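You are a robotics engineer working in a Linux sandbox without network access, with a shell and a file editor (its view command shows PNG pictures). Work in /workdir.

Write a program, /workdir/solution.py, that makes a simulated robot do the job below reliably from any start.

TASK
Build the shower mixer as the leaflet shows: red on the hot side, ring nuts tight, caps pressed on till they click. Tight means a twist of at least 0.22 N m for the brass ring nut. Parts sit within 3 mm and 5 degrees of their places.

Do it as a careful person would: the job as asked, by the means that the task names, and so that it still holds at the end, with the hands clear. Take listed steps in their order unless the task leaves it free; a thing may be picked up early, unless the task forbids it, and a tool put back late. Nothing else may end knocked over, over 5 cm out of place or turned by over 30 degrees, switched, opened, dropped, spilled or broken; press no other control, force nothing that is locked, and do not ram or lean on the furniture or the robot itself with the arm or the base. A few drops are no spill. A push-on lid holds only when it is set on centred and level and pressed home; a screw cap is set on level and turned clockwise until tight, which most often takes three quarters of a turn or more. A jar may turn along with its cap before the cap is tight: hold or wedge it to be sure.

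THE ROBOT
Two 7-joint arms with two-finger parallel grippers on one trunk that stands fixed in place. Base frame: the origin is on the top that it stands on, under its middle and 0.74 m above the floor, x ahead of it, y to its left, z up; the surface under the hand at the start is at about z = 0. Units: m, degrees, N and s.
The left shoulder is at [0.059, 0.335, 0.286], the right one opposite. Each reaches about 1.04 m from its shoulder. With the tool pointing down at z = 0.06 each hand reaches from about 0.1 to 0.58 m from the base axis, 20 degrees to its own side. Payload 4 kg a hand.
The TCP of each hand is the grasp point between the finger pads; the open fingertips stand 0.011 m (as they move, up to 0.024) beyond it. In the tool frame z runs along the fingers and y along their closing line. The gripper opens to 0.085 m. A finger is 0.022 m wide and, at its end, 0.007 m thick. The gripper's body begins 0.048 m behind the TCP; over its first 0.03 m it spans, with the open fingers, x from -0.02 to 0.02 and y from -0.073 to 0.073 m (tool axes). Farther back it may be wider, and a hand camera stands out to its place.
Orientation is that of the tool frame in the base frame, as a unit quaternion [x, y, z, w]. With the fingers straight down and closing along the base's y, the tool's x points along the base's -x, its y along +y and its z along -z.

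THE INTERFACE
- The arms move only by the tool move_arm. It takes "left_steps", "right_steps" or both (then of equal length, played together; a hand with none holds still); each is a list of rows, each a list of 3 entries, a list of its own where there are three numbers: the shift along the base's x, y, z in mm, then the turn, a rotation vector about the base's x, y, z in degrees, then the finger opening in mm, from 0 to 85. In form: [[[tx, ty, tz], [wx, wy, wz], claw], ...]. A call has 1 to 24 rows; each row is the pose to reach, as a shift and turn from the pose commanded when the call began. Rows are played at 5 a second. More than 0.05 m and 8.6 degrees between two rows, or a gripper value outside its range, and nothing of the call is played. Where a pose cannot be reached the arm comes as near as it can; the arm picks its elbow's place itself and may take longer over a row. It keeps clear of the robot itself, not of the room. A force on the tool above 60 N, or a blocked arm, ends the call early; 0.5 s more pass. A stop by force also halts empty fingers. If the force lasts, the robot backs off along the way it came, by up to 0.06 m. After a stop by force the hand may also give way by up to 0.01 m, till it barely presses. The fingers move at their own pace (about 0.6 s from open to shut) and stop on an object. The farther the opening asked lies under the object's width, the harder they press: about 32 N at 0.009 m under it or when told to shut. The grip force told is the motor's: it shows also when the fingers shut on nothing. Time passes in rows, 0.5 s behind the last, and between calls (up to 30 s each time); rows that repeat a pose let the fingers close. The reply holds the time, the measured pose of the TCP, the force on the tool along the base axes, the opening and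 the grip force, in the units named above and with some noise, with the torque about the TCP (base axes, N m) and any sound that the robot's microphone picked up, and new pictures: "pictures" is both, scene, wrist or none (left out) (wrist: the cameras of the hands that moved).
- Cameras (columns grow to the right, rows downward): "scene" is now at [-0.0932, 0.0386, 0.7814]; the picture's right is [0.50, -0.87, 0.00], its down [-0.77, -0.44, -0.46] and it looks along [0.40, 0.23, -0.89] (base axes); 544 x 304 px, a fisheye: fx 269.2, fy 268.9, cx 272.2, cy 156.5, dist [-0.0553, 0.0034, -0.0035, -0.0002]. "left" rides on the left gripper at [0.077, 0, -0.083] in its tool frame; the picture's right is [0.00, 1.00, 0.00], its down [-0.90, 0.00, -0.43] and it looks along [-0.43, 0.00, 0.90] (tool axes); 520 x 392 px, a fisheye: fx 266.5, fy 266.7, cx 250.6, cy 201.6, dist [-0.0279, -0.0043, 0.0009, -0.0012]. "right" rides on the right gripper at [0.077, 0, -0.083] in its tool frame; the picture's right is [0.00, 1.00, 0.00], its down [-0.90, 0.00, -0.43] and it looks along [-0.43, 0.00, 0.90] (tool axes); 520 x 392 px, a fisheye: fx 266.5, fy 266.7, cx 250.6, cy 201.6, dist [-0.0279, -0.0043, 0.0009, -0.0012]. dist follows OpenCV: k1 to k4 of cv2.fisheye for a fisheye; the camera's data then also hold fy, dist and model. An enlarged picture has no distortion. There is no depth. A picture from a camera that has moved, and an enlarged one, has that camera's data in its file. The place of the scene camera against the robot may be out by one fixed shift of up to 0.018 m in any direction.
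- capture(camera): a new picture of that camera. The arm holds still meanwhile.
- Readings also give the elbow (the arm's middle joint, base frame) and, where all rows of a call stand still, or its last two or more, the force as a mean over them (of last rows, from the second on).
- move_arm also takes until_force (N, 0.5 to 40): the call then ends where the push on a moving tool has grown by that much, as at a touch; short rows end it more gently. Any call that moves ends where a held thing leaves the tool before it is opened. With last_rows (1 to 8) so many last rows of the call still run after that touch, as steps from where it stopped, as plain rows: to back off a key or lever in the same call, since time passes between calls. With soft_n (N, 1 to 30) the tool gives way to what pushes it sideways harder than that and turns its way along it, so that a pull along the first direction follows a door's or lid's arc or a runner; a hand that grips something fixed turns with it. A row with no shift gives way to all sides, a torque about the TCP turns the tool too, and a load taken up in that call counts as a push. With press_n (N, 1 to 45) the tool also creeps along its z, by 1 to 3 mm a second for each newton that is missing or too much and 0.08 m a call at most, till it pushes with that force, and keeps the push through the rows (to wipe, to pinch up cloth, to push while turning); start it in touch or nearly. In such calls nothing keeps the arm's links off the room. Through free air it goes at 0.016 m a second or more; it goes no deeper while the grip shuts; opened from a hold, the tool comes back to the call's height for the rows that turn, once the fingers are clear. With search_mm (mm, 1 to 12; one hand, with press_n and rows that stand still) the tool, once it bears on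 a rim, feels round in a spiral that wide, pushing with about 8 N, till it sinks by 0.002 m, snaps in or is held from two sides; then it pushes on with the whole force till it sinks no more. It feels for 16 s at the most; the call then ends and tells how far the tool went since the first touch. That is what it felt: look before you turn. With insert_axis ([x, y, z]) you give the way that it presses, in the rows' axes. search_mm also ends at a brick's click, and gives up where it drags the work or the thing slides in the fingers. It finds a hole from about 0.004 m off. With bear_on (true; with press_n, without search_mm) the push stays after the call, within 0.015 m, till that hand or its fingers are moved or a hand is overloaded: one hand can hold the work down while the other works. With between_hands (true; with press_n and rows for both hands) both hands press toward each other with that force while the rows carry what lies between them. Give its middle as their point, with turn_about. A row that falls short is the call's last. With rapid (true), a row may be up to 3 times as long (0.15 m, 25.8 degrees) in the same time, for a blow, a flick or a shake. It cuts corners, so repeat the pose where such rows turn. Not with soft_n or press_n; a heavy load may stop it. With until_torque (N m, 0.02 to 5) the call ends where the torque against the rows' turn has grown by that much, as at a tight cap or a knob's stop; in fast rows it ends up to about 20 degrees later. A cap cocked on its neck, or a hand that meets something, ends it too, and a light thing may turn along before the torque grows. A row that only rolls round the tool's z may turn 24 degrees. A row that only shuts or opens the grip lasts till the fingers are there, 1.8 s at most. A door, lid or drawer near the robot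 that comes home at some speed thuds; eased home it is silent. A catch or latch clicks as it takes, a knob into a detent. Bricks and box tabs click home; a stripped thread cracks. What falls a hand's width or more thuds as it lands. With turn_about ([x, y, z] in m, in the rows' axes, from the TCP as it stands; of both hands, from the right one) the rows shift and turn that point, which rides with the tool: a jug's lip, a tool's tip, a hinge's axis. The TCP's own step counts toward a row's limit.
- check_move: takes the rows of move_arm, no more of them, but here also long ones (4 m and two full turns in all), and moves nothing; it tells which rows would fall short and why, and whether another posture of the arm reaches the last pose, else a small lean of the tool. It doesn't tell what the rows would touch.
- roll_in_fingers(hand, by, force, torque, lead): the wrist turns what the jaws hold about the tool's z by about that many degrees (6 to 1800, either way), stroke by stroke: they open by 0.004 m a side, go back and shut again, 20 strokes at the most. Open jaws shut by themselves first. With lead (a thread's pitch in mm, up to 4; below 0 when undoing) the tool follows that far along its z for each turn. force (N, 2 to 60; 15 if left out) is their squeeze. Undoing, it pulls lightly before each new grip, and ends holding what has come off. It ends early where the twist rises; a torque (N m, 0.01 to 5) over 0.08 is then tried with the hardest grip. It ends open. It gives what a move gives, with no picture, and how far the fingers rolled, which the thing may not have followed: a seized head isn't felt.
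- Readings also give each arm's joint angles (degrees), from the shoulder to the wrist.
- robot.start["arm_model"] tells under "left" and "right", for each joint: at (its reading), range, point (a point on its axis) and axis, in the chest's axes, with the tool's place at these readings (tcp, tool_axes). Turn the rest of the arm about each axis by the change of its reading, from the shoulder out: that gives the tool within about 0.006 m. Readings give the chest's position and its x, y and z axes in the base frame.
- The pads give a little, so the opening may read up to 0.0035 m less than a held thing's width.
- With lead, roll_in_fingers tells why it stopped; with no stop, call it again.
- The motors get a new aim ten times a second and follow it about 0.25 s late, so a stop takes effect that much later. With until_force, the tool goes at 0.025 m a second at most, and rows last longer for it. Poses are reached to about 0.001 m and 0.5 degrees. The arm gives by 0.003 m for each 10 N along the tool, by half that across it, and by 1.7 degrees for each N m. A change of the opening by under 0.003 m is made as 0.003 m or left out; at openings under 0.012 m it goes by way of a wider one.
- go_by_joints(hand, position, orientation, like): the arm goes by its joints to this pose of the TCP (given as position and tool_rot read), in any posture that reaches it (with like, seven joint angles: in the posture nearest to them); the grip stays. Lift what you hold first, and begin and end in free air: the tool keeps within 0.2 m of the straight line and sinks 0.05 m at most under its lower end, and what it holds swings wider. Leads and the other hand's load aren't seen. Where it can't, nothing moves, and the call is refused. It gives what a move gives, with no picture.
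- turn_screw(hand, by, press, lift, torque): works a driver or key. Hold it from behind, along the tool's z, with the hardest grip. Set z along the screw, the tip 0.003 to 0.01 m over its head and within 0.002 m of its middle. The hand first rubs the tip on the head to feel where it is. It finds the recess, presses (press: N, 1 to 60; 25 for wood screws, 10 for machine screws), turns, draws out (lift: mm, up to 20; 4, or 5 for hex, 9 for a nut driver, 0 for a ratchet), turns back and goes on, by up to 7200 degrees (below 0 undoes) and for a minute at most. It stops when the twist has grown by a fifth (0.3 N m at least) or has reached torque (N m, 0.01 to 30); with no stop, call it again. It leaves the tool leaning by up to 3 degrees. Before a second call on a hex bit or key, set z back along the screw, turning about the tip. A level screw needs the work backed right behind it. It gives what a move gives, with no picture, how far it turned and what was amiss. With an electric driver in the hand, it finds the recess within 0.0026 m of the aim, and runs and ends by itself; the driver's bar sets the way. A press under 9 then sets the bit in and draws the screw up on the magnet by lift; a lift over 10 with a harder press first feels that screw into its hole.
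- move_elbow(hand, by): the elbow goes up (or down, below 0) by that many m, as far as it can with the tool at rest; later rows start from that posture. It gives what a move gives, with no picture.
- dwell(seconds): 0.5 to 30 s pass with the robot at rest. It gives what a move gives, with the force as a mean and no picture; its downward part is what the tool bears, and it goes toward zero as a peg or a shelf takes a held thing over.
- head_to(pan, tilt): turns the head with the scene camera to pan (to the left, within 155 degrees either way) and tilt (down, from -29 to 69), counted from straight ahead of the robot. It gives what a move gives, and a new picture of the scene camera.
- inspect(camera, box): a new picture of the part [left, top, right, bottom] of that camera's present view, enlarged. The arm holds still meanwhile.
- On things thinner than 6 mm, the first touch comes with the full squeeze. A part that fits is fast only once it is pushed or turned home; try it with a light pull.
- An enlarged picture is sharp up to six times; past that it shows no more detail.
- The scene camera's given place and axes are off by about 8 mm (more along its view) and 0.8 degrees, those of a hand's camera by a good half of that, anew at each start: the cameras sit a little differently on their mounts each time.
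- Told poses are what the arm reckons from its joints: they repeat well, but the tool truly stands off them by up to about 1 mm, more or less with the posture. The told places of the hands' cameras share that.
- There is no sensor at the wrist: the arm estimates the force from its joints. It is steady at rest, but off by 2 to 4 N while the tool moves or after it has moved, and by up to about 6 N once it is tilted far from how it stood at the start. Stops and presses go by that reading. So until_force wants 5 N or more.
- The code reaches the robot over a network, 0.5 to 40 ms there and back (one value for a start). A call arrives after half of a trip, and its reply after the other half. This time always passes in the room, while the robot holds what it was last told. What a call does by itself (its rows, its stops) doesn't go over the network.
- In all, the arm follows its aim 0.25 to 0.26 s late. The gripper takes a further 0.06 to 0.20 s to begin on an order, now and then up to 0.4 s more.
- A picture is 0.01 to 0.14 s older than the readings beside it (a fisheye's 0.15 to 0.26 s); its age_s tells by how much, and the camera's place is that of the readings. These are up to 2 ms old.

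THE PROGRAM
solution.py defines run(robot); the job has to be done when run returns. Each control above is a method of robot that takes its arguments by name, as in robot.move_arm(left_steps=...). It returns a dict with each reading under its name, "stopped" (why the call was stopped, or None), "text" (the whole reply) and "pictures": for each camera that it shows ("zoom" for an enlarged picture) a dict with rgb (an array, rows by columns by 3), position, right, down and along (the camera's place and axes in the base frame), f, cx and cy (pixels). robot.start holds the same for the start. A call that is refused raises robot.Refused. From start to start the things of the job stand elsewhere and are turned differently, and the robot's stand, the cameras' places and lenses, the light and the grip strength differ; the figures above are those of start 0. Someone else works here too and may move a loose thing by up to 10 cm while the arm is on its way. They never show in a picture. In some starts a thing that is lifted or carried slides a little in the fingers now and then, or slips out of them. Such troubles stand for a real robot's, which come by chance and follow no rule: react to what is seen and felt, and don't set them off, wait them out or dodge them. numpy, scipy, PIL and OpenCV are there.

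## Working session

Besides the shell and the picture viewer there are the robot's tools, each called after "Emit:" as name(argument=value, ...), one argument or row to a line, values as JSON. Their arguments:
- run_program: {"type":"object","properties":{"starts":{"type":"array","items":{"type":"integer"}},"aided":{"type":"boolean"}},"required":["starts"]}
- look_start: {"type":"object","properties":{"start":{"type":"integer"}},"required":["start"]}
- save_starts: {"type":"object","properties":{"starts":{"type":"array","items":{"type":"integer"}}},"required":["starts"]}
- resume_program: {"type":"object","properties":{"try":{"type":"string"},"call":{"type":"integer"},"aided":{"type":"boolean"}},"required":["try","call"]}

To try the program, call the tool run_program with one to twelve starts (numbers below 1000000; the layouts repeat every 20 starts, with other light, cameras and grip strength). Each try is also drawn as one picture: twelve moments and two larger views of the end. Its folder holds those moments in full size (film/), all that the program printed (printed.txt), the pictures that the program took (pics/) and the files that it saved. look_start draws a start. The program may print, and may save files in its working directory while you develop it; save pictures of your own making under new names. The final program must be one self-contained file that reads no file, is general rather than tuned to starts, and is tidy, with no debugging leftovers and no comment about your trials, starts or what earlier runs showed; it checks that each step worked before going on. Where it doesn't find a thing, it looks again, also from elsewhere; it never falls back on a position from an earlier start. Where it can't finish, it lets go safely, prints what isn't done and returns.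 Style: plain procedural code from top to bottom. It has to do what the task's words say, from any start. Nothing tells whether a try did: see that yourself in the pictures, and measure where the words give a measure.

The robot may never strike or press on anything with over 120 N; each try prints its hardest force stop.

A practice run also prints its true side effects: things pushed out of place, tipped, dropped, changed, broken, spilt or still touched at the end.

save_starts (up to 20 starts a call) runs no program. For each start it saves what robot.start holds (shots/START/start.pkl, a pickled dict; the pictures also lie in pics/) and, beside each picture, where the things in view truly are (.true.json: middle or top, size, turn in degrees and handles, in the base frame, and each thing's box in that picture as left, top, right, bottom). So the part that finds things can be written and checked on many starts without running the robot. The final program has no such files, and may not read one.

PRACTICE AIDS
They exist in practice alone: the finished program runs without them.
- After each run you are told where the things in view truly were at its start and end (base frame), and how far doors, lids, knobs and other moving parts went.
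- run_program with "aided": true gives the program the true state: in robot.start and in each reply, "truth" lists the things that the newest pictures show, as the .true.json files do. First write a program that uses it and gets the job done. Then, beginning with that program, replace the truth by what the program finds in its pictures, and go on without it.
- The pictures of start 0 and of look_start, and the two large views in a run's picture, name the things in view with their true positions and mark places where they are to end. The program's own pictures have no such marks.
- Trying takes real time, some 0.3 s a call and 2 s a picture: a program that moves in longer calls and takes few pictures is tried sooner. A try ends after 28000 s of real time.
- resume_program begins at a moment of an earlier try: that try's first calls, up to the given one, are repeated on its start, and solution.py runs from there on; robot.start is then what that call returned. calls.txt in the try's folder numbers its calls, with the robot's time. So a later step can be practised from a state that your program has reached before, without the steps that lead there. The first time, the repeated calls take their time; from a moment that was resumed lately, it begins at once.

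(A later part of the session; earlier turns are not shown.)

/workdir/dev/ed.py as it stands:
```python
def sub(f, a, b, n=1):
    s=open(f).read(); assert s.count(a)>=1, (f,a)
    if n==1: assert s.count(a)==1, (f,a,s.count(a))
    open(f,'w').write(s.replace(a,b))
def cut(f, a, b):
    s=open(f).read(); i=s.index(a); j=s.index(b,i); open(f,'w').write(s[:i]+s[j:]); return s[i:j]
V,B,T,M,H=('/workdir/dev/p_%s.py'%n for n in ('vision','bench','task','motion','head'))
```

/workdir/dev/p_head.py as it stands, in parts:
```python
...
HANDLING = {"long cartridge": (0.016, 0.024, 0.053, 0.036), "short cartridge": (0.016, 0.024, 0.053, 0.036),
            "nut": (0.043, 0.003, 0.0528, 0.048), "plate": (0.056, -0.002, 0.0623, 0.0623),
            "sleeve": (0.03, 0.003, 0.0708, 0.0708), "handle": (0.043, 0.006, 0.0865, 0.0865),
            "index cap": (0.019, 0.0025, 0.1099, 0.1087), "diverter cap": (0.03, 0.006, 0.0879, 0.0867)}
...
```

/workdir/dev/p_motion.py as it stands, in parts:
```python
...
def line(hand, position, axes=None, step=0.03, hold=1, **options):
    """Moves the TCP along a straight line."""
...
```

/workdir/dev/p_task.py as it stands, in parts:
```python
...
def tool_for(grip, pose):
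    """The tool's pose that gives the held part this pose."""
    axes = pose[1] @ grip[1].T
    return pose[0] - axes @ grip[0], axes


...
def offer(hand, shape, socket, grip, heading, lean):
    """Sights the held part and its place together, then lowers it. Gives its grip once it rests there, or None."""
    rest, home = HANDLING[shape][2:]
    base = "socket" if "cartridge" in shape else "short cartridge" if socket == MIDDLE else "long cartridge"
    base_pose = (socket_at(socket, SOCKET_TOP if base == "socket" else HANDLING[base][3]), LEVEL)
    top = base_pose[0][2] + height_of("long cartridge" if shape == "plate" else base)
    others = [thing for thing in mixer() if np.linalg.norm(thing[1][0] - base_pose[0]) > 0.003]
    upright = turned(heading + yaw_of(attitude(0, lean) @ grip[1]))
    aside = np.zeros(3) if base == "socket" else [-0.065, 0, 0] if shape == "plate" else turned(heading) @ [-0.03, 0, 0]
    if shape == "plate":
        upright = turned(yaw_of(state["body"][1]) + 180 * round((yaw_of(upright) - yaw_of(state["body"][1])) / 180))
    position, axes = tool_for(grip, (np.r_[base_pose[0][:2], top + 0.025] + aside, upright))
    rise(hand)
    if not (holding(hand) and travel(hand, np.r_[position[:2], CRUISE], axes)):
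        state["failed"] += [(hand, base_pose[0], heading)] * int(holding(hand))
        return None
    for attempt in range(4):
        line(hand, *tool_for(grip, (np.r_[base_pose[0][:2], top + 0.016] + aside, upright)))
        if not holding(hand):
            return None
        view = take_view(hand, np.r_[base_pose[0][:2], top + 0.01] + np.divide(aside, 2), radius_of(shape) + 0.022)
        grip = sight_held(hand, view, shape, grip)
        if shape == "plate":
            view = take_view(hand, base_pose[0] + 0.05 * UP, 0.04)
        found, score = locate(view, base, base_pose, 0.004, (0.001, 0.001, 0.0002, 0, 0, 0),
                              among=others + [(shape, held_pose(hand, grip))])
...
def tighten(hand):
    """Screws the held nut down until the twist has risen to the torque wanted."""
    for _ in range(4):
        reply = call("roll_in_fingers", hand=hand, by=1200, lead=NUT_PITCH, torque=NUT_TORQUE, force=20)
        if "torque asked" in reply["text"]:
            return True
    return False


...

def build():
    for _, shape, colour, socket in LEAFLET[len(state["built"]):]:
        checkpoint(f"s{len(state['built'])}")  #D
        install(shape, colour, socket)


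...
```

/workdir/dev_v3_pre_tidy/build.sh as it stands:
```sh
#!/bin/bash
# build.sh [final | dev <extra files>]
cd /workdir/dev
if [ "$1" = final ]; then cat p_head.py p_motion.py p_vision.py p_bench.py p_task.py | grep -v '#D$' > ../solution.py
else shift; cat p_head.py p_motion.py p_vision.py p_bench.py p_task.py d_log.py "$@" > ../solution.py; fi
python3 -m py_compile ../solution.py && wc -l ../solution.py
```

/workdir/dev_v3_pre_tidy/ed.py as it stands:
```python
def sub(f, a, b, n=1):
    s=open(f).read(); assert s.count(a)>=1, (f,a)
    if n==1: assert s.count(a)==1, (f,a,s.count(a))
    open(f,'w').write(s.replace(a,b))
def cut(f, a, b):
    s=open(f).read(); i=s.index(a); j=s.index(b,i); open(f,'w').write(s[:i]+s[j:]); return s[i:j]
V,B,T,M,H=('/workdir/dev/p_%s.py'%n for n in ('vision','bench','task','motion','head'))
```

```bash
cd /workdir && python3 - <<'E'
exec(open('/workdir/dev/ed.py').read())
sub(T, '''    rest, home = HANDLING[shape][2:]
    base = ''', '''    rest = HANDLING[shape][2]
    base = ''')
sub(T, "    for attempt in range(4):\n        line(hand, *tool_for(grip, (np.r_[base_pose", "    for _ in range(4):\n        line(hand, *tool_for(grip, (np.r_[base_pose")
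sub(T, '''def build():
''', '''def build():
    """Takes the leaflet's steps in their order."""
''')
E
dev/build.sh dev; cat dev/an.py | head -40; cat dev/t5.py | head -30
```

```text
1537 ../solution.py
# an.py RUN... : anomalies of runs
import sys,re,glob
def nums(s): return [float(x) for x in re.findall(r'-?\d+\.?\d*(?:e-?\d+)?',s)]
for d in sorted(sum([glob.glob(f'/workdir/runs/{a}*') for a in sys.argv[1:]],[])):
    print('==',d.split('/')[-1]); step=''; view=''; plans=0
    for l in open(d+'/log.txt'):
        l=l.rstrip(); out=None
        if ' view ' in l and not l.startswith('#'): view=l.split()[-1]
        if l.startswith('# CHECKPOINT'): step=l.split()[2]
        elif l.startswith('# sight'):
            n=nums(l[l.index('['):])
            if n[-1]<0.6 or max(map(abs,n[3:6]))>3.5: out=l
        elif l.startswith('# held'):
            n=nums(l[l.index('['):])
            if n[-1]<0.62 or max(map(abs,n[:3]))>1.6 or max(map(abs,n[3:6]))>1.5: out=l
        elif l.startswith('# target'):
            n=nums(l)
            if n[-1]<0.55 or max(map(abs,n[:3]))>2.5: out=l
        elif l.startswith('# check'):
            n=nums(l)
            if n[-1]<0.6 or max(map(abs,n[:2]))>2.5 or (abs(n[2])>2 and not 4<n[2]<7) or max(map(abs,n[3:6]))>2: out=l
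        elif l.startswith('# mount'):
            if nums(l)[-1]>4.5: out=l
        elif l.startswith('# cal'):
            if nums(l)[-1]<0.6: out=l
        elif l.startswith('# plan'):
            m=re.search(r'\(\(([\d.inf]+)',l)
            if m and float(m.group(1))>90: out=l
        elif l.startswith('# scan'):
            if step: out=l[:60]
        elif l.startswith(('# REF','# Trace','# !')) or 'Error' in l: out=l
        elif not l.startswith('#'):
            m=re.search(r'>> (.*)',l); x=m.group(1) if m else ''
            x=re.sub(r'stopped in row \d+ \(\w+ hand\): TOUCH|heard: snap|fingers rolled: [\d.]+|strokes: \d+|stopped: the twist at the wrist rose to the torque asked for|\|','',x).strip()
            if "'by': 0.3" in l: x=''
            if x or 'search_mm' in l: out=re.sub(r' F\[.*?w',' w',re.sub(r' j\[.*?\]','',l.split('>>')[0]))+' >> '+x.replace('hand out of reach approached as far as the arm can','OOR')
        if out: print(f'{step} v{view}',out[:260])
# offline: plans and routes for all layouts from the truth
import sys; sys.path.insert(0,'dev')
from load import *
exec(src('head','motion','vision','bench','task'))
def note(*a): pass
def truth(k):
    T={}
    for f in glob.glob(f'shots/{k}/**/*.true.json',recursive=True):
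        for t in json.load(open(f))['things']: T[(t['name'],*t['centre'][:2])]=t
    return list(T.values())
def kind(n):
    for key,sh,col in (('red mixer','long cartridge','red'),('blue mixer','long cartridge','blue'),('white mixer','short cartridge','plain'),('nut','nut','brass'),('plate','plate','plain'),('sleeve','sleeve','plain'),('handle','handle','plain'),('red index','index cap','red'),('blue index','index cap','blue'),('diverter','diverter cap','plain')):
        if key in n: return sh,col
class Fake:
    Refused=KeyError
    def __init__(s):
        s.start={}; s.t=0; s.via=0; s.worst=0
        for h,p in (('left',[.43,.55,.29]),('right',[.37,.04,.28])): s.put(h,np.array(p),attitude(180))
    def put(s,h,p,a,q=None):
        s.start.update({f'{h}_position':p,f'{h}_tool_rot':Rotation.from_matrix(a).as_quat(),f'{h}_joint angles':posture(h,p,a,0) if q is None else q,'text':'','stopped':None}); return s.start
    def go_by_joints(s,hand,position,orientation,like):
        q0=s.start[f'{hand}_joint angles']; s.t+=0.6+np.abs(q0-like).max()/20
        assert np.linalg.norm(pose_of(hand,like)[0]-position)<1e-6,(hand,position,like)
        assert np.abs(pose_of(hand,like)[1]-Rotation.from_quat(orientation).as_matrix()).max()<1e-6
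        s.ends=np.minimum(getattr(s,'ends',1),clearance(hand,np.array(like))[0])
        s.via+=np.allclose(like[1:6],DRAWN_IN)
        for q in np.linspace(q0,like,30):
            c=clearance(hand,q)-np.minimum(clearance(hand,q0),clearance(hand,np.array(like))); s.low=np.minimum(getattr(s,'low',c),c)
        return s.put(hand,np.array(position),Rotation.from_quat(orientation).as_matrix(),np.array(like))
def rise(h,height=CRUISE):
```

Emit:
run_program(
  starts=[40,41,42,43,44,46,47,48,91,53,55,59],
)

```text
start 40: the program ran to its end; ended at 1119 s after 423 calls; force stops 0; side effects: none; picture: runs/032_start40/film.png
truly, at the start (base frame, m): red mixer cartridge middle [0.349, 0.42, 0.044], turned 75.0 degrees; white mixer cartridge middle [0.403, 0.429, 0.033], turned -80.0 degrees; blue mixer cartridge middle [0.35, 0.54, 0.044], turned -90.0 degrees; chrome cover plate middle [0.357, -0.073, 0.015], turned -93.0 degrees; chrome sleeve middle [0.288, 0.0, 0.011], turned -93.0 degrees; black fluted handle middle [0.22, 0.008, 0.015], turned -93.0 degrees; chrome sleeve middle [0.285, -0.07, 0.011], turned -93.0 degrees; black fluted handle middle [0.216, -0.072, 0.015], turned -93.0 degrees; brass ring nut middle [0.278, 0.547, 0.011], turned -90.0 degrees; brass ring nut middle [0.301, 0.479, 0.011], turned 91.0 degrees; brass ring nut middle [0.278, 0.412, 0.011], turned -90.0 degrees; red index cap middle [0.212, 0.445, 0.011], turned -90.0 degrees; blue index cap middle [0.212, 0.515, 0.011], turned -90.0 degrees; chrome diverter cap middle [0.243, -0.148, 0.016], turned -93.0 degrees; trim tray middle [0.287, -0.07, 0.006], turned -93.0 degrees; shower mixer leaflet middle [0.542, 0.235, 0.133], turned -89.0 degrees
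truly, at the end (base frame, m): red mixer cartridge middle [0.311, 0.295, 0.076], turned 60.0 degrees; white mixer cartridge middle [0.311, 0.22, 0.069], turned 74.0 degrees; blue mixer cartridge middle [0.31, 0.145, 0.076], turned -173.0 degrees; chrome cover plate middle [0.311, 0.22, 0.066], turned -90.0 degrees; chrome sleeve middle [0.31, 0.145, 0.078], turned -93.0 degrees; black fluted handle middle [0.31, 0.145, 0.097], turned -78.0 degrees; chrome sleeve middle [0.311, 0.296, 0.078], turned -92.0 degrees; black fluted handle middle [0.311, 0.295, 0.097], turned -62.0 degrees; brass ring nut middle [0.31, 0.295, 0.055], turned 99.0 degrees; brass ring nut middle [0.31, 0.22, 0.055], turned -1.0 degrees; brass ring nut middle [0.31, 0.145, 0.055], turned -144.0 degrees; red index cap middle [0.311, 0.295, 0.115], turned 133.0 degrees; blue index cap middle [0.31, 0.145, 0.115], turned 49.0 degrees; chrome diverter cap middle [0.311, 0.22, 0.099], turned -69.0 degrees; cartridge tray middle [0.28, 0.48, 0.006], turned -90.0 degrees; teal beach shorts middle [0.534, 0.64, 0.034], its own corners (two of the hem, then the upper outer ends) [[0.489, 0.651, 0.001], [0.497, 0.522, 0.001], [0.602, 0.522, 0.006], [0.627, 0.671, 0.002]], the middle of its top edge [0.554, 0.565, 0.001], 18% lying open
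The mixer is built.

start 41: the program ran to its end; ended at 1119 s after 443 calls; force stops 0; side effects: none; picture: runs/032_start41/film.png
truly, at the start (base frame, m): red mixer cartridge middle [0.41, 0.361, 0.04], turned 6.0 degrees; white mixer cartridge middle [0.353, 0.317, 0.037], turned -96.0 degrees; blue mixer cartridge middle [0.365, 0.437, 0.044], turned -96.0 degrees; chrome cover plate middle [0.361, -0.156, 0.015], turned -87.0 degrees; chrome sleeve middle [0.285, -0.091, 0.011], turned -87.0 degrees; black fluted handle middle [0.217, -0.09, 0.015], turned -87.0 degrees; chrome sleeve middle [0.289, -0.16, 0.011], turned -87.0 degrees; black fluted handle middle [0.221, -0.169, 0.015], turned -87.0 degrees; brass ring nut middle [0.294, 0.451, 0.011], turned -96.0 degrees; brass ring nut middle [0.287, 0.384, 0.011], turned -96.0 degrees; brass ring nut middle [0.298, 0.322, 0.011], turned 160.0 degrees; red index cap middle [0.218, 0.356, 0.011], turned -96.0 degrees; blue index cap middle [0.225, 0.425, 0.011], turned -96.0 degrees; chrome diverter cap middle [0.256, -0.243, 0.016], turned -87.0 degrees; shower mixer leaflet middle [0.548, 0.128, 0.133], turned -89.0 degrees; shower mixer body middle [0.31, 0.12, 0.029], turned -90.0 degrees
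truly, at the end (base frame, m): red mixer cartridge middle [0.311, 0.195, 0.076], turned 179.0 degrees; white mixer cartridge middle [0.311, 0.12, 0.069], turned -142.0 degrees; blue mixer cartridge middle [0.31, 0.045, 0.076], turned -155.0 degrees; chrome cover plate middle [0.312, 0.121, 0.066], turned -90.0 degrees; chrome sleeve middle [0.31, 0.045, 0.078], turned -86.0 degrees; black fluted handle middle [0.311, 0.195, 0.098], turned -72.0 degrees; chrome sleeve middle [0.311, 0.195, 0.078], turned -94.0 degrees; black fluted handle middle [0.31, 0.045, 0.097], turned -117.0 degrees; brass ring nut middle [0.31, 0.195, 0.055], turned -119.0 degrees; brass ring nut middle [0.31, 0.12, 0.055], turned -147.0 degrees; brass ring nut middle [0.31, 0.045, 0.055], turned 102.0 degrees; red index cap middle [0.311, 0.195, 0.115], turned 32.0 degrees; blue index cap middle [0.31, 0.045, 0.115], turned 14.0 degrees; chrome diverter cap middle [0.311, 0.12, 0.099], turned -72.0 degrees; teal beach shorts middle [0.534, 0.54, 0.034], its own corners (two of the hem, then the upper outer ends) [[0.488, 0.551, 0.001], [0.497, 0.422, 0.001], [0.602, 0.422, 0.006], [0.627, 0.571, 0.002]], the middle of its top edge [0.554, 0.465, 0.001], 18% lying open; cartridge tray middle [0.289, 0.383, 0.006], turned -96.0 degrees
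The mixer is built.

start 42: the program did not end by itself; ended at 798 s after 285 calls; force stops 0; side effects: none; picture: runs/032_start42/film.png
truly, at the start (base frame, m): red mixer cartridge middle [0.35, 0.38, 0.044], turned -90.0 degrees; white mixer cartridge middle [0.405, 0.355, 0.033], turned 18.0 degrees; blue mixer cartridge middle [0.35, 0.44, 0.044], turned -90.0 degrees; chrome cover plate middle [0.35, -0.149, 0.015], turned -87.0 degrees; chrome sleeve middle [0.275, -0.082, 0.011], turned -87.0 degrees; black fluted handle middle [0.207, -0.08, 0.015], turned -87.0 degrees; chrome sleeve middle [0.278, -0.152, 0.011], turned -87.0 degrees; black fluted handle middle [0.211, -0.16, 0.015], turned -87.0 degrees; brass ring nut middle [0.278, 0.447, 0.011], turned -90.0 degrees; brass ring nut middle [0.278, 0.38, 0.011], turned -90.0 degrees; brass ring nut middle [0.278, 0.312, 0.011], turned -90.0 degrees; red index cap middle [0.212, 0.345, 0.011], turned -90.0 degrees; blue index cap middle [0.212, 0.415, 0.011], turned -90.0 degrees; chrome diverter cap middle [0.244, -0.234, 0.016], turned -87.0 degrees; shower mixer leaflet middle [0.553, 0.14, 0.133], turned -89.0 degrees; shower mixer body middle [0.31, 0.12, 0.029], turned -90.0 degrees
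truly, at the end (base frame, m): red mixer cartridge middle [0.311, 0.195, 0.076], turned -75.0 degrees; white mixer cartridge middle [0.311, 0.12, 0.069], turned 174.0 degrees; blue mixer cartridge middle [0.31, 0.044, 0.076], turned -158.0 degrees; chrome cover plate middle [0.312, 0.119, 0.066], turned -90.0 degrees; chrome sleeve middle [0.311, 0.195, 0.078], turned -87.0 degrees; black fluted handle middle [0.207, -0.08, 0.015], turned -87.0 degrees; chrome sleeve middle [0.31, 0.045, 0.078], turned 93.0 degrees; black fluted handle middle [0.211, -0.16, 0.015], turned -87.0 degrees; brass ring nut middle [0.311, 0.195, 0.055], turned -99.0 degrees; brass ring nut middle [0.31, 0.045, 0.055], turned -150.0 degrees; brass ring nut middle [0.311, 0.12, 0.055], turned 101.0 degrees; red index cap middle [0.212, 0.345, 0.011], turned -90.0 degrees; blue index cap middle [0.212, 0.415, 0.011], turned -90.0 degrees; chrome diverter cap middle [0.244, -0.234, 0.016], turned -87.0 degrees; trim tray middle [0.28, -0.152, 0.006], turned -87.0 degrees; shower mixer body middle [0.311, 0.12, 0.029], turned -90.0 degrees

start 43: the simulator could not run this start; take another

start 44: the program ran to its end; ended at 1029 s after 419 calls; force stops 0; side effects: none; picture: runs/032_start44/film.png
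truly, at the start (base frame, m): red mixer cartridge middle [0.373, 0.402, 0.044], turned -94.0 degrees; white mixer cartridge middle [0.398, 0.254, 0.033], turned 148.0 degrees; blue mixer cartridge middle [0.377, 0.462, 0.044], turned -94.0 degrees; chrome cover plate middle [0.358, -0.156, 0.015], turned -83.0 degrees; chrome sleeve middle [0.278, -0.095, 0.011], turned -83.0 degrees; black fluted handle middle [0.21, -0.099, 0.015], turned -83.0 degrees; chrome sleeve middle [0.287, -0.165, 0.011], turned -83.0 degrees; black fluted handle middle [0.22, -0.178, 0.015], turned -83.0 degrees; brass ring nut middle [0.306, 0.474, 0.011], turned -94.0 degrees; brass ring nut middle [0.301, 0.407, 0.011], turned -94.0 degrees; brass ring nut middle [0.329, 0.334, 0.011], turned -6.0 degrees; red index cap middle [0.232, 0.377, 0.011], turned -94.0 degrees; blue index cap middle [0.237, 0.447, 0.011], turned -94.0 degrees; chrome diverter cap middle [0.259, -0.249, 0.016], turned -83.0 degrees; shower mixer leaflet middle [0.54, 0.099, 0.133], turned -90.0 degrees; teal beach shorts middle [0.534, 0.54, 0.034], its own corners (two of the hem, then the upper outer ends) [[0.488, 0.551, 0.001], [0.497, 0.422, 0.001], [0.602, 0.422, 0.006], [0.627, 0.571, 0.002]], the middle of its top edge [0.554, 0.465, 0.001], 18% lying open
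truly, at the end (base frame, m): red mixer cartridge middle [0.311, 0.195, 0.076], turned -177.0 degrees; white mixer cartridge middle [0.31, 0.12, 0.069], turned 156.0 degrees; blue mixer cartridge middle [0.31, 0.044, 0.076], turned 157.0 degrees; chrome cover plate middle [0.311, 0.121, 0.066], turned -90.0 degrees; chrome sleeve middle [0.31, 0.195, 0.078], turned 1.0 degrees; black fluted handle middle [0.31, 0.045, 0.097], turned -105.0 degrees; chrome sleeve middle [0.31, 0.044, 0.078], turned -90.0 degrees; black fluted handle middle [0.311, 0.195, 0.097], turned -82.0 degrees; brass ring nut middle [0.31, 0.12, 0.055], turned -87.0 degrees; brass ring nut middle [0.31, 0.195, 0.055], turned -116.0 degrees; brass ring nut middle [0.31, 0.045, 0.055], turned 21.0 degrees; red index cap middle [0.311, 0.195, 0.115], turned 95.0 degrees; blue index cap middle [0.31, 0.044, 0.115], turned 48.0 degrees; chrome diverter cap middle [0.31, 0.12, 0.099], turned -68.0 degrees; teal beach shorts middle [0.534, 0.54, 0.034], its own corners (two of the hem, then the upper outer ends) [[0.488, 0.551, 0.001], [0.497, 0.422, 0.001], [0.602, 0.422, 0.006], [0.627, 0.571, 0.002]], the middle of its top edge [0.554, 0.465, 0.001], 18% lying open; cartridge tray middle [0.303, 0.406, 0.006], turned -94.0 degrees
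The mixer is built.

start 46: the simulator could not run this start; take another

start 47: the program ran to its end; ended at 1134 s after 426 calls; force stops 0; side effects: none; picture: runs/032_start47/film.png
truly, at the start (base frame, m): red mixer cartridge middle [0.35, 0.38, 0.044], turned -90.0 degrees; white mixer cartridge middle [0.403, 0.344, 0.033], turned -16.0 degrees; blue mixer cartridge middle [0.35, 0.44, 0.044], turned -90.0 degrees; chrome cover plate middle [0.345, -0.174, 0.015], turned -94.0 degrees; chrome sleeve middle [0.278, -0.098, 0.011], turned -94.0 degrees; black fluted handle middle [0.211, -0.089, 0.015], turned -94.0 degrees; chrome sleeve middle [0.273, -0.168, 0.011], turned -94.0 degrees; black fluted handle middle [0.205, -0.168, 0.015], turned -94.0 degrees; brass ring nut middle [0.278, 0.448, 0.011], turned -90.0 degrees; brass ring nut middle [0.278, 0.38, 0.011], turned -90.0 degrees; brass ring nut middle [0.278, 0.313, 0.011], turned -90.0 degrees; red index cap middle [0.212, 0.345, 0.011], turned -90.0 degrees; blue index cap middle [0.212, 0.415, 0.011], turned -90.0 degrees; chrome diverter cap middle [0.229, -0.245, 0.016], turned -94.0 degrees; shower mixer leaflet middle [0.553, 0.124, 0.133], turned -90.0 degrees; teal beach shorts middle [0.534, 0.541, 0.034], its own corners (two of the hem, then the upper outer ends) [[0.488, 0.551, 0.001], [0.497, 0.422, 0.001], [0.601, 0.423, 0.006], [0.627, 0.571, 0.002]], the middle of its top edge [0.554, 0.465, 0.001], 18% lying open
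truly, at the end (base frame, m): red mixer cartridge middle [0.31, 0.195, 0.076], turned -75.0 degrees; white mixer cartridge middle [0.31, 0.12, 0.069], turned 147.0 degrees; blue mixer cartridge middle [0.309, 0.044, 0.076], turned -158.0 degrees; chrome cover plate middle [0.31, 0.121, 0.066], turned -91.0 degrees; black fluted handle middle [0.311, 0.195, 0.097], turned -72.0 degrees; chrome sleeve middle [0.309, 0.045, 0.078], turned 93.0 degrees; black fluted handle middle [0.309, 0.045, 0.097], turned -117.0 degrees; brass ring nut middle [0.31, 0.195, 0.055], turned -99.0 degrees; brass ring nut middle [0.31, 0.12, 0.055], turned -168.0 degrees; brass ring nut middle [0.309, 0.045, 0.055], turned -158.0 degrees; red index cap middle [0.31, 0.195, 0.115], turned 154.0 degrees; blue index cap middle [0.309, 0.044, 0.115], turned 37.0 degrees; chrome diverter cap middle [0.31, 0.12, 0.099], turned -35.0 degrees; teal beach shorts middle [0.534, 0.541, 0.034], its own corners (two of the hem, then the upper outer ends) [[0.488, 0.551, 0.001], [0.497, 0.422, 0.001], [0.601, 0.423, 0.006], [0.627, 0.571, 0.002]], the middle of its top edge [0.554, 0.465, 0.001], 18% lying open; cartridge tray middle [0.28, 0.38, 0.006], turned -90.0 degrees
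The mixer is built.

start 48: the simulator could not run this start; take another

start 91: the program ran to its end; ended at 1289 s after 499 calls; force stops 0; side effects: none; picture: runs/032_start91/film.png
truly, at the start (base frame, m): red mixer cartridge middle [0.342, 0.299, 0.04], turned -46.0 degrees; white mixer cartridge middle [0.3, 0.37, 0.037], turned -90.0 degrees; blue mixer cartridge middle [0.3, 0.49, 0.044], turned -90.0 degrees; chrome cover plate middle [0.3, -0.12, 0.015], turned -90.0 degrees; chrome sleeve middle [0.351, 0.026, 0.007], turned 104.0 degrees; black fluted handle middle [0.16, -0.045, 0.015], turned -90.0 degrees; chrome sleeve middle [0.228, -0.12, 0.011], turned -90.0 degrees; black fluted handle middle [0.16, -0.125, 0.015], turned -90.0 degrees; brass ring nut middle [0.228, 0.497, 0.011], turned -90.0 degrees; brass ring nut middle [0.228, 0.43, 0.011], turned -90.0 degrees; brass ring nut middle [0.228, 0.362, 0.011], turned -90.0 degrees; red index cap middle [0.162, 0.395, 0.011], turned -90.0 degrees; blue index cap middle [0.162, 0.465, 0.011], turned -90.0 degrees; chrome diverter cap middle [0.19, -0.2, 0.016], turned -90.0 degrees; shower mixer leaflet middle [0.49, 0.188, 0.133], turned -88.0 degrees; shower mixer body middle [0.26, 0.17, 0.029], turned -90.0 degrees
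truly, at the end (base frame, m): red mixer cartridge middle [0.261, 0.245, 0.076], turned 103.0 degrees; white mixer cartridge middle [0.261, 0.17, 0.069], turned 100.0 degrees; blue mixer cartridge middle [0.26, 0.094, 0.076], turned -175.0 degrees; chrome cover plate middle [0.261, 0.171, 0.066], turned -89.0 degrees; chrome sleeve middle [0.26, 0.094, 0.078], turned 44.0 degrees; black fluted handle middle [0.261, 0.244, 0.097], turned -53.0 degrees; chrome sleeve middle [0.261, 0.245, 0.078], turned 112.0 degrees; black fluted handle middle [0.261, 0.094, 0.097], turned 165.0 degrees; brass ring nut middle [0.26, 0.17, 0.055], turned -124.0 degrees; brass ring nut middle [0.261, 0.245, 0.055], turned -151.0 degrees; brass ring nut middle [0.26, 0.095, 0.055], turned -106.0 degrees; red index cap middle [0.261, 0.245, 0.115], turned -98.0 degrees; blue index cap middle [0.26, 0.094, 0.115], turned -3.0 degrees; chrome diverter cap middle [0.261, 0.17, 0.099], turned 82.0 degrees; teal beach shorts middle [0.484, 0.591, 0.034], its own corners (two of the hem, then the upper outer ends) [[0.439, 0.601, 0.001], [0.447, 0.472, 0.001], [0.552, 0.472, 0.006], [0.577, 0.621, 0.002]], the middle of its top edge [0.504, 0.515, 0.001], 18% lying open; cartridge tray middle [0.231, 0.43, 0.006], turned -90.0 degrees
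The mixer is built.

start 53: the program ran to its end; ended at 1088 s after 410 calls; force stops 0; side effects: none; picture: runs/032_start53/film.png
truly, at the start (base frame, m): red mixer cartridge middle [0.404, 0.401, 0.04], turned 133.0 degrees; white mixer cartridge middle [0.284, 0.306, 0.037], turned -41.0 degrees; blue mixer cartridge middle [0.35, 0.44, 0.044], turned -90.0 degrees; chrome cover plate middle [0.36, -0.171, 0.015], turned -93.0 degrees; chrome sleeve middle [0.291, -0.098, 0.011], turned -93.0 degrees; black fluted handle middle [0.223, -0.09, 0.015], turned -93.0 degrees; chrome sleeve middle [0.288, -0.168, 0.011], turned -93.0 degrees; black fluted handle middle [0.22, -0.17, 0.015], turned -93.0 degrees; brass ring nut middle [0.278, 0.447, 0.011], turned -90.0 degrees; brass ring nut middle [0.278, 0.38, 0.011], turned -90.0 degrees; brass ring nut middle [0.396, 0.25, 0.007], turned -90.0 degrees; red index cap middle [0.212, 0.345, 0.011], turned -90.0 degrees; blue index cap middle [0.212, 0.415, 0.011], turned -90.0 degrees; chrome diverter cap middle [0.247, -0.247, 0.016], turned -93.0 degrees; teal beach shorts middle [0.534, 0.54, 0.034], its own corners (two of the hem, then the upper outer ends) [[0.488, 0.551, 0.001], [0.497, 0.422, 0.001], [0.602, 0.422, 0.006], [0.627, 0.571, 0.002]], the middle of its top edge [0.554, 0.465, 0.001], 18% lying open; shower mixer leaflet middle [0.552, 0.138, 0.133], turned -91.0 degrees
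truly, at the end (base frame, m): red mixer cartridge middle [0.311, 0.194, 0.076], turned -62.0 degrees; white mixer cartridge middle [0.311, 0.119, 0.069], turned 57.0 degrees; blue mixer cartridge middle [0.31, 0.044, 0.076], turned -157.0 degrees; chrome cover plate middle [0.311, 0.119, 0.066], turned -90.0 degrees; chrome sleeve middle [0.311, 0.195, 0.078], turned -93.0 degrees; black fluted handle middle [0.311, 0.194, 0.097], turned -71.0 degrees; chrome sleeve middle [0.31, 0.044, 0.078], turned 95.0 degrees; black fluted handle middle [0.311, 0.044, 0.098], turned -108.0 degrees; brass ring nut middle [0.311, 0.195, 0.055], turned -95.0 degrees; brass ring nut middle [0.311, 0.12, 0.055], turned -95.0 degrees; brass ring nut middle [0.31, 0.045, 0.055], turned -174.0 degrees; red index cap middle [0.311, 0.194, 0.115], turned 152.0 degrees; blue index cap middle [0.31, 0.044, 0.115], turned 83.0 degrees; chrome diverter cap middle [0.311, 0.119, 0.099], turned -77.0 degrees; teal beach shorts middle [0.534, 0.54, 0.034], its own corners (two of the hem, then the upper outer ends) [[0.488, 0.551, 0.001], [0.497, 0.422, 0.001], [0.602, 0.422, 0.006], [0.627, 0.571, 0.002]], the middle of its top edge [0.554, 0.465, 0.001], 18% lying open; cartridge tray middle [0.28, 0.38, 0.006], turned -90.0 degrees
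The mixer is built.

start 55: the simulator could not run this start; take another

start 59: the simulator could not run this start; take another
```

```bash
cd /workdir; ls -d runs/032*; df -h /workdir /tmp | cat; free -m; for s in 42 43 46 48 55 59; do echo "== $s"; ls -la runs/032_start$s 2>/dev/null | head -12; tail -n 3 runs/032_start$s/log.txt 2>/dev/null | cut -c1-220; tail -n 5 runs/032_start$s/printed.txt 2>/dev/null; done; du -sh runs
```

```text
runs/032_start40
runs/032_start41
runs/032_start42
runs/032_start43
runs/032_start44
runs/032_start46
runs/032_start47
runs/032_start48
runs/032_start53
runs/032_start55
runs/032_start59
runs/032_start91
Filesystem      Size  Used Avail Use% Mounted on
/dev/vda        252G  7.6G   74G  10% /
/dev/vda        252G  7.6G   74G  10% /
               total        used        free      shared  buff/cache   available
Mem:            3984         346        3162          13         708        3637
Swap:              0           0           0
== 42
total 1836
drwxr-xr-x  4 agent agent    4096 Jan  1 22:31 .
drwxr-xr-x 76 agent agent    4096 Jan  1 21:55 ..
-rw-r--r--  1 agent agent    5825 Jan  1  1970 calls.txt
drwxr-xr-x  2 agent agent    4096 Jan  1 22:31 film
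-rw-r--r--  1 agent agent 1734499 Jan  1  1970 film.png
-rw-r--r--  1 agent agent   33323 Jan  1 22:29 log.txt
drwxr-xr-x  2 agent agent    4096 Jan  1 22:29 pics
-rw-r--r--  1 agent agent       0 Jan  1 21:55 printed.txt
-rw-r--r--  1 agent agent   76717 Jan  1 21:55 solution.py
# plan handle [0.2069 -0.07932 0.004] ((2.122, right, 0, 45, 419.9), (4.623, right, 5, 142.5, 419.9))
282 move r t790.5 p[308.3 44.6 189.9] hd-0.0 ln4.6 rl0.1 F[-1.2 -0.2 0.4] T[0.18 -0.04 -0.33] w52.9 g0.0 j[59 24 0 99 5 55 -62] e0.67  
283 go_b r t793.9 p[206.6 -80.0 189.9] hd45.1 ln0.0 rl-0.3 F[1.4 1.1 -2.2] T[-0.07 0.23 0.23] w52.9 g0.0 j[58 7 -1 124 0 50 -15] e0.70  
== 43
total 156
drwxr-xr-x  4 agent agent  4096 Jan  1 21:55 .
drwxr-xr-x 76 agent agent  4096 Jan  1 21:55 ..
drwxr-xr-x  2 agent agent 20480 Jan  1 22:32 .link
-rw-r--r--  1 agent agent 39803 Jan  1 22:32 log.txt
drwxr-xr-x  2 agent agent  4096 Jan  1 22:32 pics
-rw-r--r--  1 agent agent     0 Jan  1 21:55 printed.txt
-rw-r--r--  1 agent agent 76717 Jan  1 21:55 solution.py
334 go_b r t905.1 p[319.2 -604.9 345.9] hd-19.8 ln-0.0 rl0.1 F[0.5 0.2 -1.0] T[-0.08 0.15 -0.09] w54.1 g0.1 j[-43 9 5 89 -1 82 28] e0.70  
335 go_b l t908.7 p[296.4 286.0 216.8] hd0.0 ln-0.2 rl0.1 F[-1.5 0.3 0.9] T[0.07 -0.21 0.15] w76.0 g0.1 j[10 -2 0 127 0 55 -10] e0.71  
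336 go_b l t912.5 p[215.6 -160.9 189.6] hd-22.3 ln0.1 rl-0.1 F[0.0 1.1 0.7] T[-0.04 0.09 0.05] w76.0 g0.0 j[72 33 -1 83 1 64 -50] e0.64  
== 46
total 160
drwxr-xr-x  4 agent agent  4096 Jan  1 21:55 .
drwxr-xr-x 76 agent agent  4096 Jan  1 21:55 ..
drwxr-xr-x  2 agent agent 20480 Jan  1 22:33 .link
-rw-r--r--  1 agent agent 46697 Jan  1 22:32 log.txt
drwxr-xr-x  2 agent agent  4096 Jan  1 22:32 pics
-rw-r--r--  1 agent agent     0 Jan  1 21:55 printed.txt
-rw-r--r--  1 agent agent 76717 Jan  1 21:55 solution.py
392 move r t1053.8 p[311.9 220.3 141.5] hd90.8 ln-0.1 rl-0.2 F[-1.0 -1.8 -1.2] T[0.18 -0.08 0.09] w55.9 g42.9 j[64 48 -2 64 2 68 24] e0.57  
393 move r t1058.1 p[311.5 220.6 80.9] hd90.6 ln-0.0 rl-0.2 F[-1.9 -1.8 2.1] T[0.06 -0.09 0.02] w55.9 g43.1 j[64 52 -3 67 2 60 24] e0.55 {'until_force': 7} >> stopped in row 17 (right hand): TOUCH
# foot [312 220.2 62.5]
== 48
total 152
drwxr-xr-x  4 agent agent  4096 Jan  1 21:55 .
drwxr-xr-x 76 agent agent  4096 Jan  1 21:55 ..
drwxr-xr-x  2 agent agent 20480 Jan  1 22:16 .link
-rw-r--r--  1 agent agent 35500 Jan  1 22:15 log.txt
drwxr-xr-x  2 agent agent  4096 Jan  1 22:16 pics
-rw-r--r--  1 agent agent     0 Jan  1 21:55 printed.txt
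-rw-r--r--  1 agent agent 76717 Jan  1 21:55 solution.py
291 move l t759.8 p[309.6 418.0 190.6] hd-127.5 ln20.0 rl0.2 F[1.8 -0.7 1.6] T[0.05 0.34 -0.21] w42.8 g35.9 j[-52 20 -30 114 0 67 150] e0.68  
292 go_b l t763.8 p[306.8 180.0 190.4] hd-82.6 ln19.8 rl0.1 F[0.5 1.7 1.0] T[-0.17 0.25 -0.07] w42.8 g35.9 j[4 3 -7 133 -29 41 93] e0.71  
293 move l t766.6 p[306.2 180.6 160.5] hd-82.1 ln19.9 rl0.1 F[0.3 0.4 1.8] T[-0.01 0.16 -0.15] w42.8 g35.7 j[4 7 -8 137 -33 34 98] e0.70  
== 55
total 148
drwxr-xr-x  4 agent agent  4096 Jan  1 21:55 .
drwxr-xr-x 76 agent agent  4096 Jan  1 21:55 ..
drwxr-xr-x  2 agent agent 20480 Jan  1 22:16 .link
-rw-r--r--  1 agent agent 29107 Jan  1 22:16 log.txt
drwxr-xr-x  2 agent agent  4096 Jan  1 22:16 pics
-rw-r--r--  1 agent agent     0 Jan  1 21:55 printed.txt
-rw-r--r--  1 agent agent 76717 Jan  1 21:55 solution.py
245 move r t715.0 p[285.3 7.5 190.7] hd90.2 ln0.1 rl-0.1 F[-0.6 0.4 -1.5] T[-0.15 0.2 -0.03] w30.0 g32.1 j[54 21 -3 104 2 55 32] e0.68  
246 go_b r t721.7 p[280.3 294.1 189.9] hd0.5 ln-0.0 rl-0.1 F[0.3 -0.7 -1.1] T[0.22 0.22 -0.13] w30.0 g32.1 j[71 56 2 38 -2 86 -69] e0.52  
247 move r t727.5 p[280.4 293.7 159.4] hd0.5 ln-0.0 rl-0.1 F[-0.6 0.1 1.1] T[-0.02 0.0 -0.08] w30.0 g31.4 j[71 56 2 42 -2 81 -69] e0.52  
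== 59
total 156
drwxr-xr-x  4 agent agent  4096 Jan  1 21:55 .
drwxr-xr-x 76 agent agent  4096 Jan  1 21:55 ..
drwxr-xr-x  2 agent agent 20480 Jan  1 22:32 .link
-rw-r--r--  1 agent agent 40193 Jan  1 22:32 log.txt
drwxr-xr-x  2 agent agent  4096 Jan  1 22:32 pics
-rw-r--r--  1 agent agent     0 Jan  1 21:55 printed.txt
-rw-r--r--  1 agent agent 76717 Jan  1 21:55 solution.py
# CHECKPOINT s12 341
# plan index cap [0.2133 0.515 0.004] ((24.87, left, 10, 150, 352.8), (31.08, left, 5, 187.5, 360.3))
342 move l t902.3 p[308.5 298.5 189.9] hd-59.7 ln15.0 rl-0.0 F[0.5 0.5 -0.3] T[-0.18 0.31 0.16] w30.7 g0.1 j[-5 -2 5 136 -21 43 85] e0.71  
6.2G	runs
```

```bash
cd /workdir && python3 dev/an.py 032 2>&1 | cut -c1-200 | head -70
```

```text
== 032_start40
 v4 # cal right [-4.157 -10.01 1.588] 89.81 0.5963
s5 v34 178 move r t517.2 p[278.9 408.7 127.1] hd97.4 ln20.1 rl-0.2 w31.3 g0.1 e0.49   >> stopped in row 5 (right hand): the held thing left the tool
s5 v35 # scan br.nut[288, 412, 4]1.34 re.index [211, 445, 4]0.96 bl
s5 v36 # scan br.nut[288, 412, 4]1.15 re.index [211, 445, 4]0.96 bl
s5 v37 # scan pl.plate[356, -72, 12]1.30 pl.sleeve[285, -69, 4]1.21
s5 v38 # check [3.915 -2.618 -0.1402] [-0.2055 0.02304 0.008566] 0.2553
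s5 v39 # check [4.068 -2.975 3.592] [0.3054 0.07539 0.01397] 0.2407
s5 v40 # check [-2.067 -3.391 0.2387] [0.1242 0.2528 0.02041] 0.2348
s6 v50 # held plate [-0.3904 -0.443 6.386] [-0.0003765 0.2566 -0.03497] 0.7306
s11 v71 358 move l t996.8 p[308.7 292.2 139.0] hd53.0 ln15.6 rl0.4 w18.9 g40.6 e0.70 {'press_n': 10 'search_mm': 3 'insert_axis': [0 0 -1]}  >> the left tool went since the first touch: [-0.0005 -0.00
s12 v74 # sight index cap [207.7 510.4 4.006] [-3.123 -3.845 -0.004093] 0 0.006569
s12 v75 # scan bl.index [210, 417, 4]1.01 pl.divert[244, -147, 4]0.9
s12 v78 # held index cap [-1.705 0.5644 -1.028] [-0.3266 1.07 0] 0.7953
== 032_start41
s2 v23 112 move l t218.4 p[363.6 436.2 162.1] hd0.0 ln0.2 rl-0.1 w3.5 g0.1 e0.69   >> stopped in row 5 (left hand): the held thing left the tool
s2 v24 # scan br.nut[287, 384, 4]1.32 br.nut[298, 321, 4]1.28 br.nu
s2 v25 # scan br.nut[287, 384, 4]1.32 br.nut[298, 321, 4]1.28 br.nu
s2 v26 # scan pl.plate[361, -157, 12]1.28 pl.sleeve[289, -161, 4]1.
s2 v27 # check [1.05 -1.36 17.15] [-0.2454 -0.1184 0.0002616] 0.1743
s2 v28 # check [4.122 4.274 3.826] [0.1553 -0.2367 0.0001688] 0.2103
s2 v29 # check [4.583 -2.992 13.19] [-0.1404 -0.1001 -7.893e-05] 0.1652
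s12 v82 413 move l t1071.8 p[308.6 46.9 139.5] hd-60.0 ln15.2 rl1.0 w18.2 g35.1 e0.69 {'press_n': 10 'search_mm': 3 'insert_axis': [0 0 -1]}  >> the left tool went since the first touch: [-0.0007 -0.0
s13 v86 # held diverter cap [-0.1086 0.7312 0.3228] [-0.1706 -0.02348 0] 0.604
== 032_start42
s1 v18 # sight short cartridge [404.5 355.3 0.2106] [-0.3978 1.233 0.2106] 0 0.5596
== 032_start43
s0 v15 64 move l t145.2 p[349.1 379.6 162.3] hd-44.9 ln0.0 rl0.3 w4.1 g0.0 e0.70   >> stopped in row 5 (left hand): the held thing left the tool
s0 v16 # scan br.nut[278, 380, 4]1.36 br.nut[278, 312, 4]1.35 br.nu
s0 v17 # scan br.nut[279, 312, 4]1.17 br.nut[278, 380, 4]1.36 br.nu
s0 v18 # scan pl.plate[356, -164, 12]1.31 pl.sleeve[284, -160, 4]1.
s0 v19 # check [3.765 -4.281 15.51] [-0.1361 -0.02939 0.0003665] 0.1968
s0 v20 # check [3.739 3.947 -0.1715] [0.1746 0.04125 -0.0002452] 0.2606
s0 v21 # check [3.982 -4.176 15.69] [-0.002164 -0.4949 6.353e-05] 0.191
s5 v50 # sight nut [310.1 43.89 53.1] [-0.04268 0.01252 0.3329] 0 0.5985
== 032_start44
s5 v43 # check [-0.1969 1.178 3.875] [1.043 -0.3098 -0.0002342] 0.8564
s7 v53 # sight sleeve [276.4 -98.18 4.05] [-1.142 -3.626 -0.0125] 0 0.01025
s7 v54 # scan pl.sleeve[288, -164, 4]1.25 pl.sleeve[342, -81, 4]1.2
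s12 v77 388 move l t981.2 p[306.5 45.3 138.6] hd-29.4 ln10.5 rl0.6 w18.5 g40.6 e0.69 {'press_n': 10 'search_mm': 3 'insert_axis': [0 0 -1]}  >> the left tool went since the first touch: [-0.001 0.0001
== 032_start46
s0 v14 60 move l t138.2 p[349.6 480.2 155.8] hd52.3 ln0.1 rl-0.1 w3.6 g0.2 e0.69   >> stopped in row 5 (left hand): the held thing left the tool
s0 v15 # scan br.nut[279, 413, 4]1.33 br.nut[278, 480, 4]1.29 br.nu
s0 v16 # scan br.nut[276, 413, 4]1.10 pl.sleeve[287, 26, 4]0.89 pl.
s0 v17 # scan pl.plate[353, -59, 12]1.28 pl.sleeve[281, -66, 4]1.19
s0 v18 # check [5.198 0.04838 10.52] [-0.09302 -0.3334 0.0002397] 0.1611
s0 v19 # check [1.963 1.049 16.74] [-0.1532 -0.07952 -0.0001741] 0.1639
s0 v20 # check [3.637 -3.112 -1.059] [0.1678 0.4839 0] 0.1756
s1 v26 114 move l t229.5 p[407.3 385.1 174.1] hd157.6 ln0.1 rl-0.3 w3.2 g0.1 e0.69   >> stopped in row 6 (left hand): the held thing left the tool
s1 v27 # scan br.nut[279, 413, 4]1.30 br.nut[278, 548, 4]1.29 br.nu
s1 v28 # scan br.nut[277, 413, 4]1.10 pl.sleeve[287, 26, 4]0.89 br.
s1 v29 # scan pl.plate[353, -59, 12]1.29 pl.sleeve[285, 26, 4]1.17 
s1 v30 # check [0.8963 -1.058 16.39] [0.3273 0.3642 -0.001188] 0.1629
s1 v31 # check [0.5541 0.6872 15.54] [0.1738 0.4303 0.0004978] 0.202
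s1 v32 # check [1.145 -0.8151 16.84] [-0.1217 -0.5843 0.0002783] 0.1559
s1 v33 # scan br.nut[279, 413, 4]1.30 br.nut[278, 548, 4]1.28 br.nu
s1 v34 # scan br.nut[276, 413, 4]1.11 pl.sleeve[287, 25, 4]0.87 br.
s1 v35 # scan pl.plate[353, -59, 12]1.28 pl.sleeve[285, 25, 4]1.16 
s1 v45 # sight short cartridge [419 326.8 14.11] [0.7338 0.1426 -1.112] 91.48 0.5411
s1 v46 # sight short cartridge [419.4 326.7 13.74] [0.3663 -0.1948 -0.373] 92.06 0.5615
s1 v47 # sight short cartridge [419.3 326.5 14.52] [-0.02333 -0.1513 0.7825] 92.23 0.5312
s1 v48 # sight short cartridge [419.9 325.7 14.7] [0.5327 -0.7803 0.1819] 90.71 0.5669
s1 v49 # sight short cartridge [419.1 326.8 13.74] [-0.7198 1.033 -0.9583] 91.64 0.5503
s1 v51 # sight short cartridge [419.1 326.2 14.52] [-0.3671 -0.4449 0.8861] 92.17 0.549
s1 v52 # sight short cartridge [419 326.2 13.79] [-0.1318 -0.04066 -0.7286] 91.7 0.5874
s1 v55 # scan pl.sleeve[286, 26, 4]1.18 pl.handle[207, 1, 4]1.04 pl
s1 v58 # held short cartridge [0.243 -0.09302 0.4742] [0.3853 0.6224 0] 0.611
s2 v62 # held long cartridge [-0.9324 -0.03634 0.1523] [0.1105 0.7016 0] 0.6195
== 032_start47
s1 v20 # held short cartridge [-0.984 0.6158 2.694] [-0.3121 0.3402 0] 0.7014
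```

```bash
cd /workdir && ls -la runs/032_start4[01]/log.pkl runs/026_start29/log.pkl; python3 - <<'E'
import pickle
d=pickle.load(open('/workdir/runs/032_start40/log.pkl','rb'))
print({k:len(v)//1000000 for k,v in d['ck'].items()}, sum(len(v['png']) for v in d['views'])//1000000)
s=pickle.loads(d['ck']['s0']); v=s['overviews'][0][0]; print(v['rgb'].shape, list(v['blurred']))
E
grep "# cpu" runs/032_*/log.txt
```

```text
-rw-r--r-- 1 agent agent  29546452 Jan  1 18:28 runs/026_start29/log.pkl
-rw-r--r-- 1 agent agent 407438339 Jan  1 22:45 runs/032_start40/log.pkl
-rw-r--r-- 1 agent agent 416047629 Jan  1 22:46 runs/032_start41/log.pkl
{'s0': 27, 's1': 27, 's2': 27, 's3': 27, 's4': 27, 's5': 27, 's6': 27, 's7': 27, 's8': 27, 's9': 27, 's10': 27, 's11': 27, 's12': 27, 's13': 27} 25
(520, 520, 3) [3.0, 0.9, 1.2]
runs/032_start40/log.txt:# cpu 132.4
runs/032_start41/log.txt:# cpu 138.5
runs/032_start44/log.txt:# cpu 136.9
runs/032_start47/log.txt:# cpu 133.6
runs/032_start53/log.txt:# cpu 132.1
runs/032_start91/log.txt:# cpu 131.6
```

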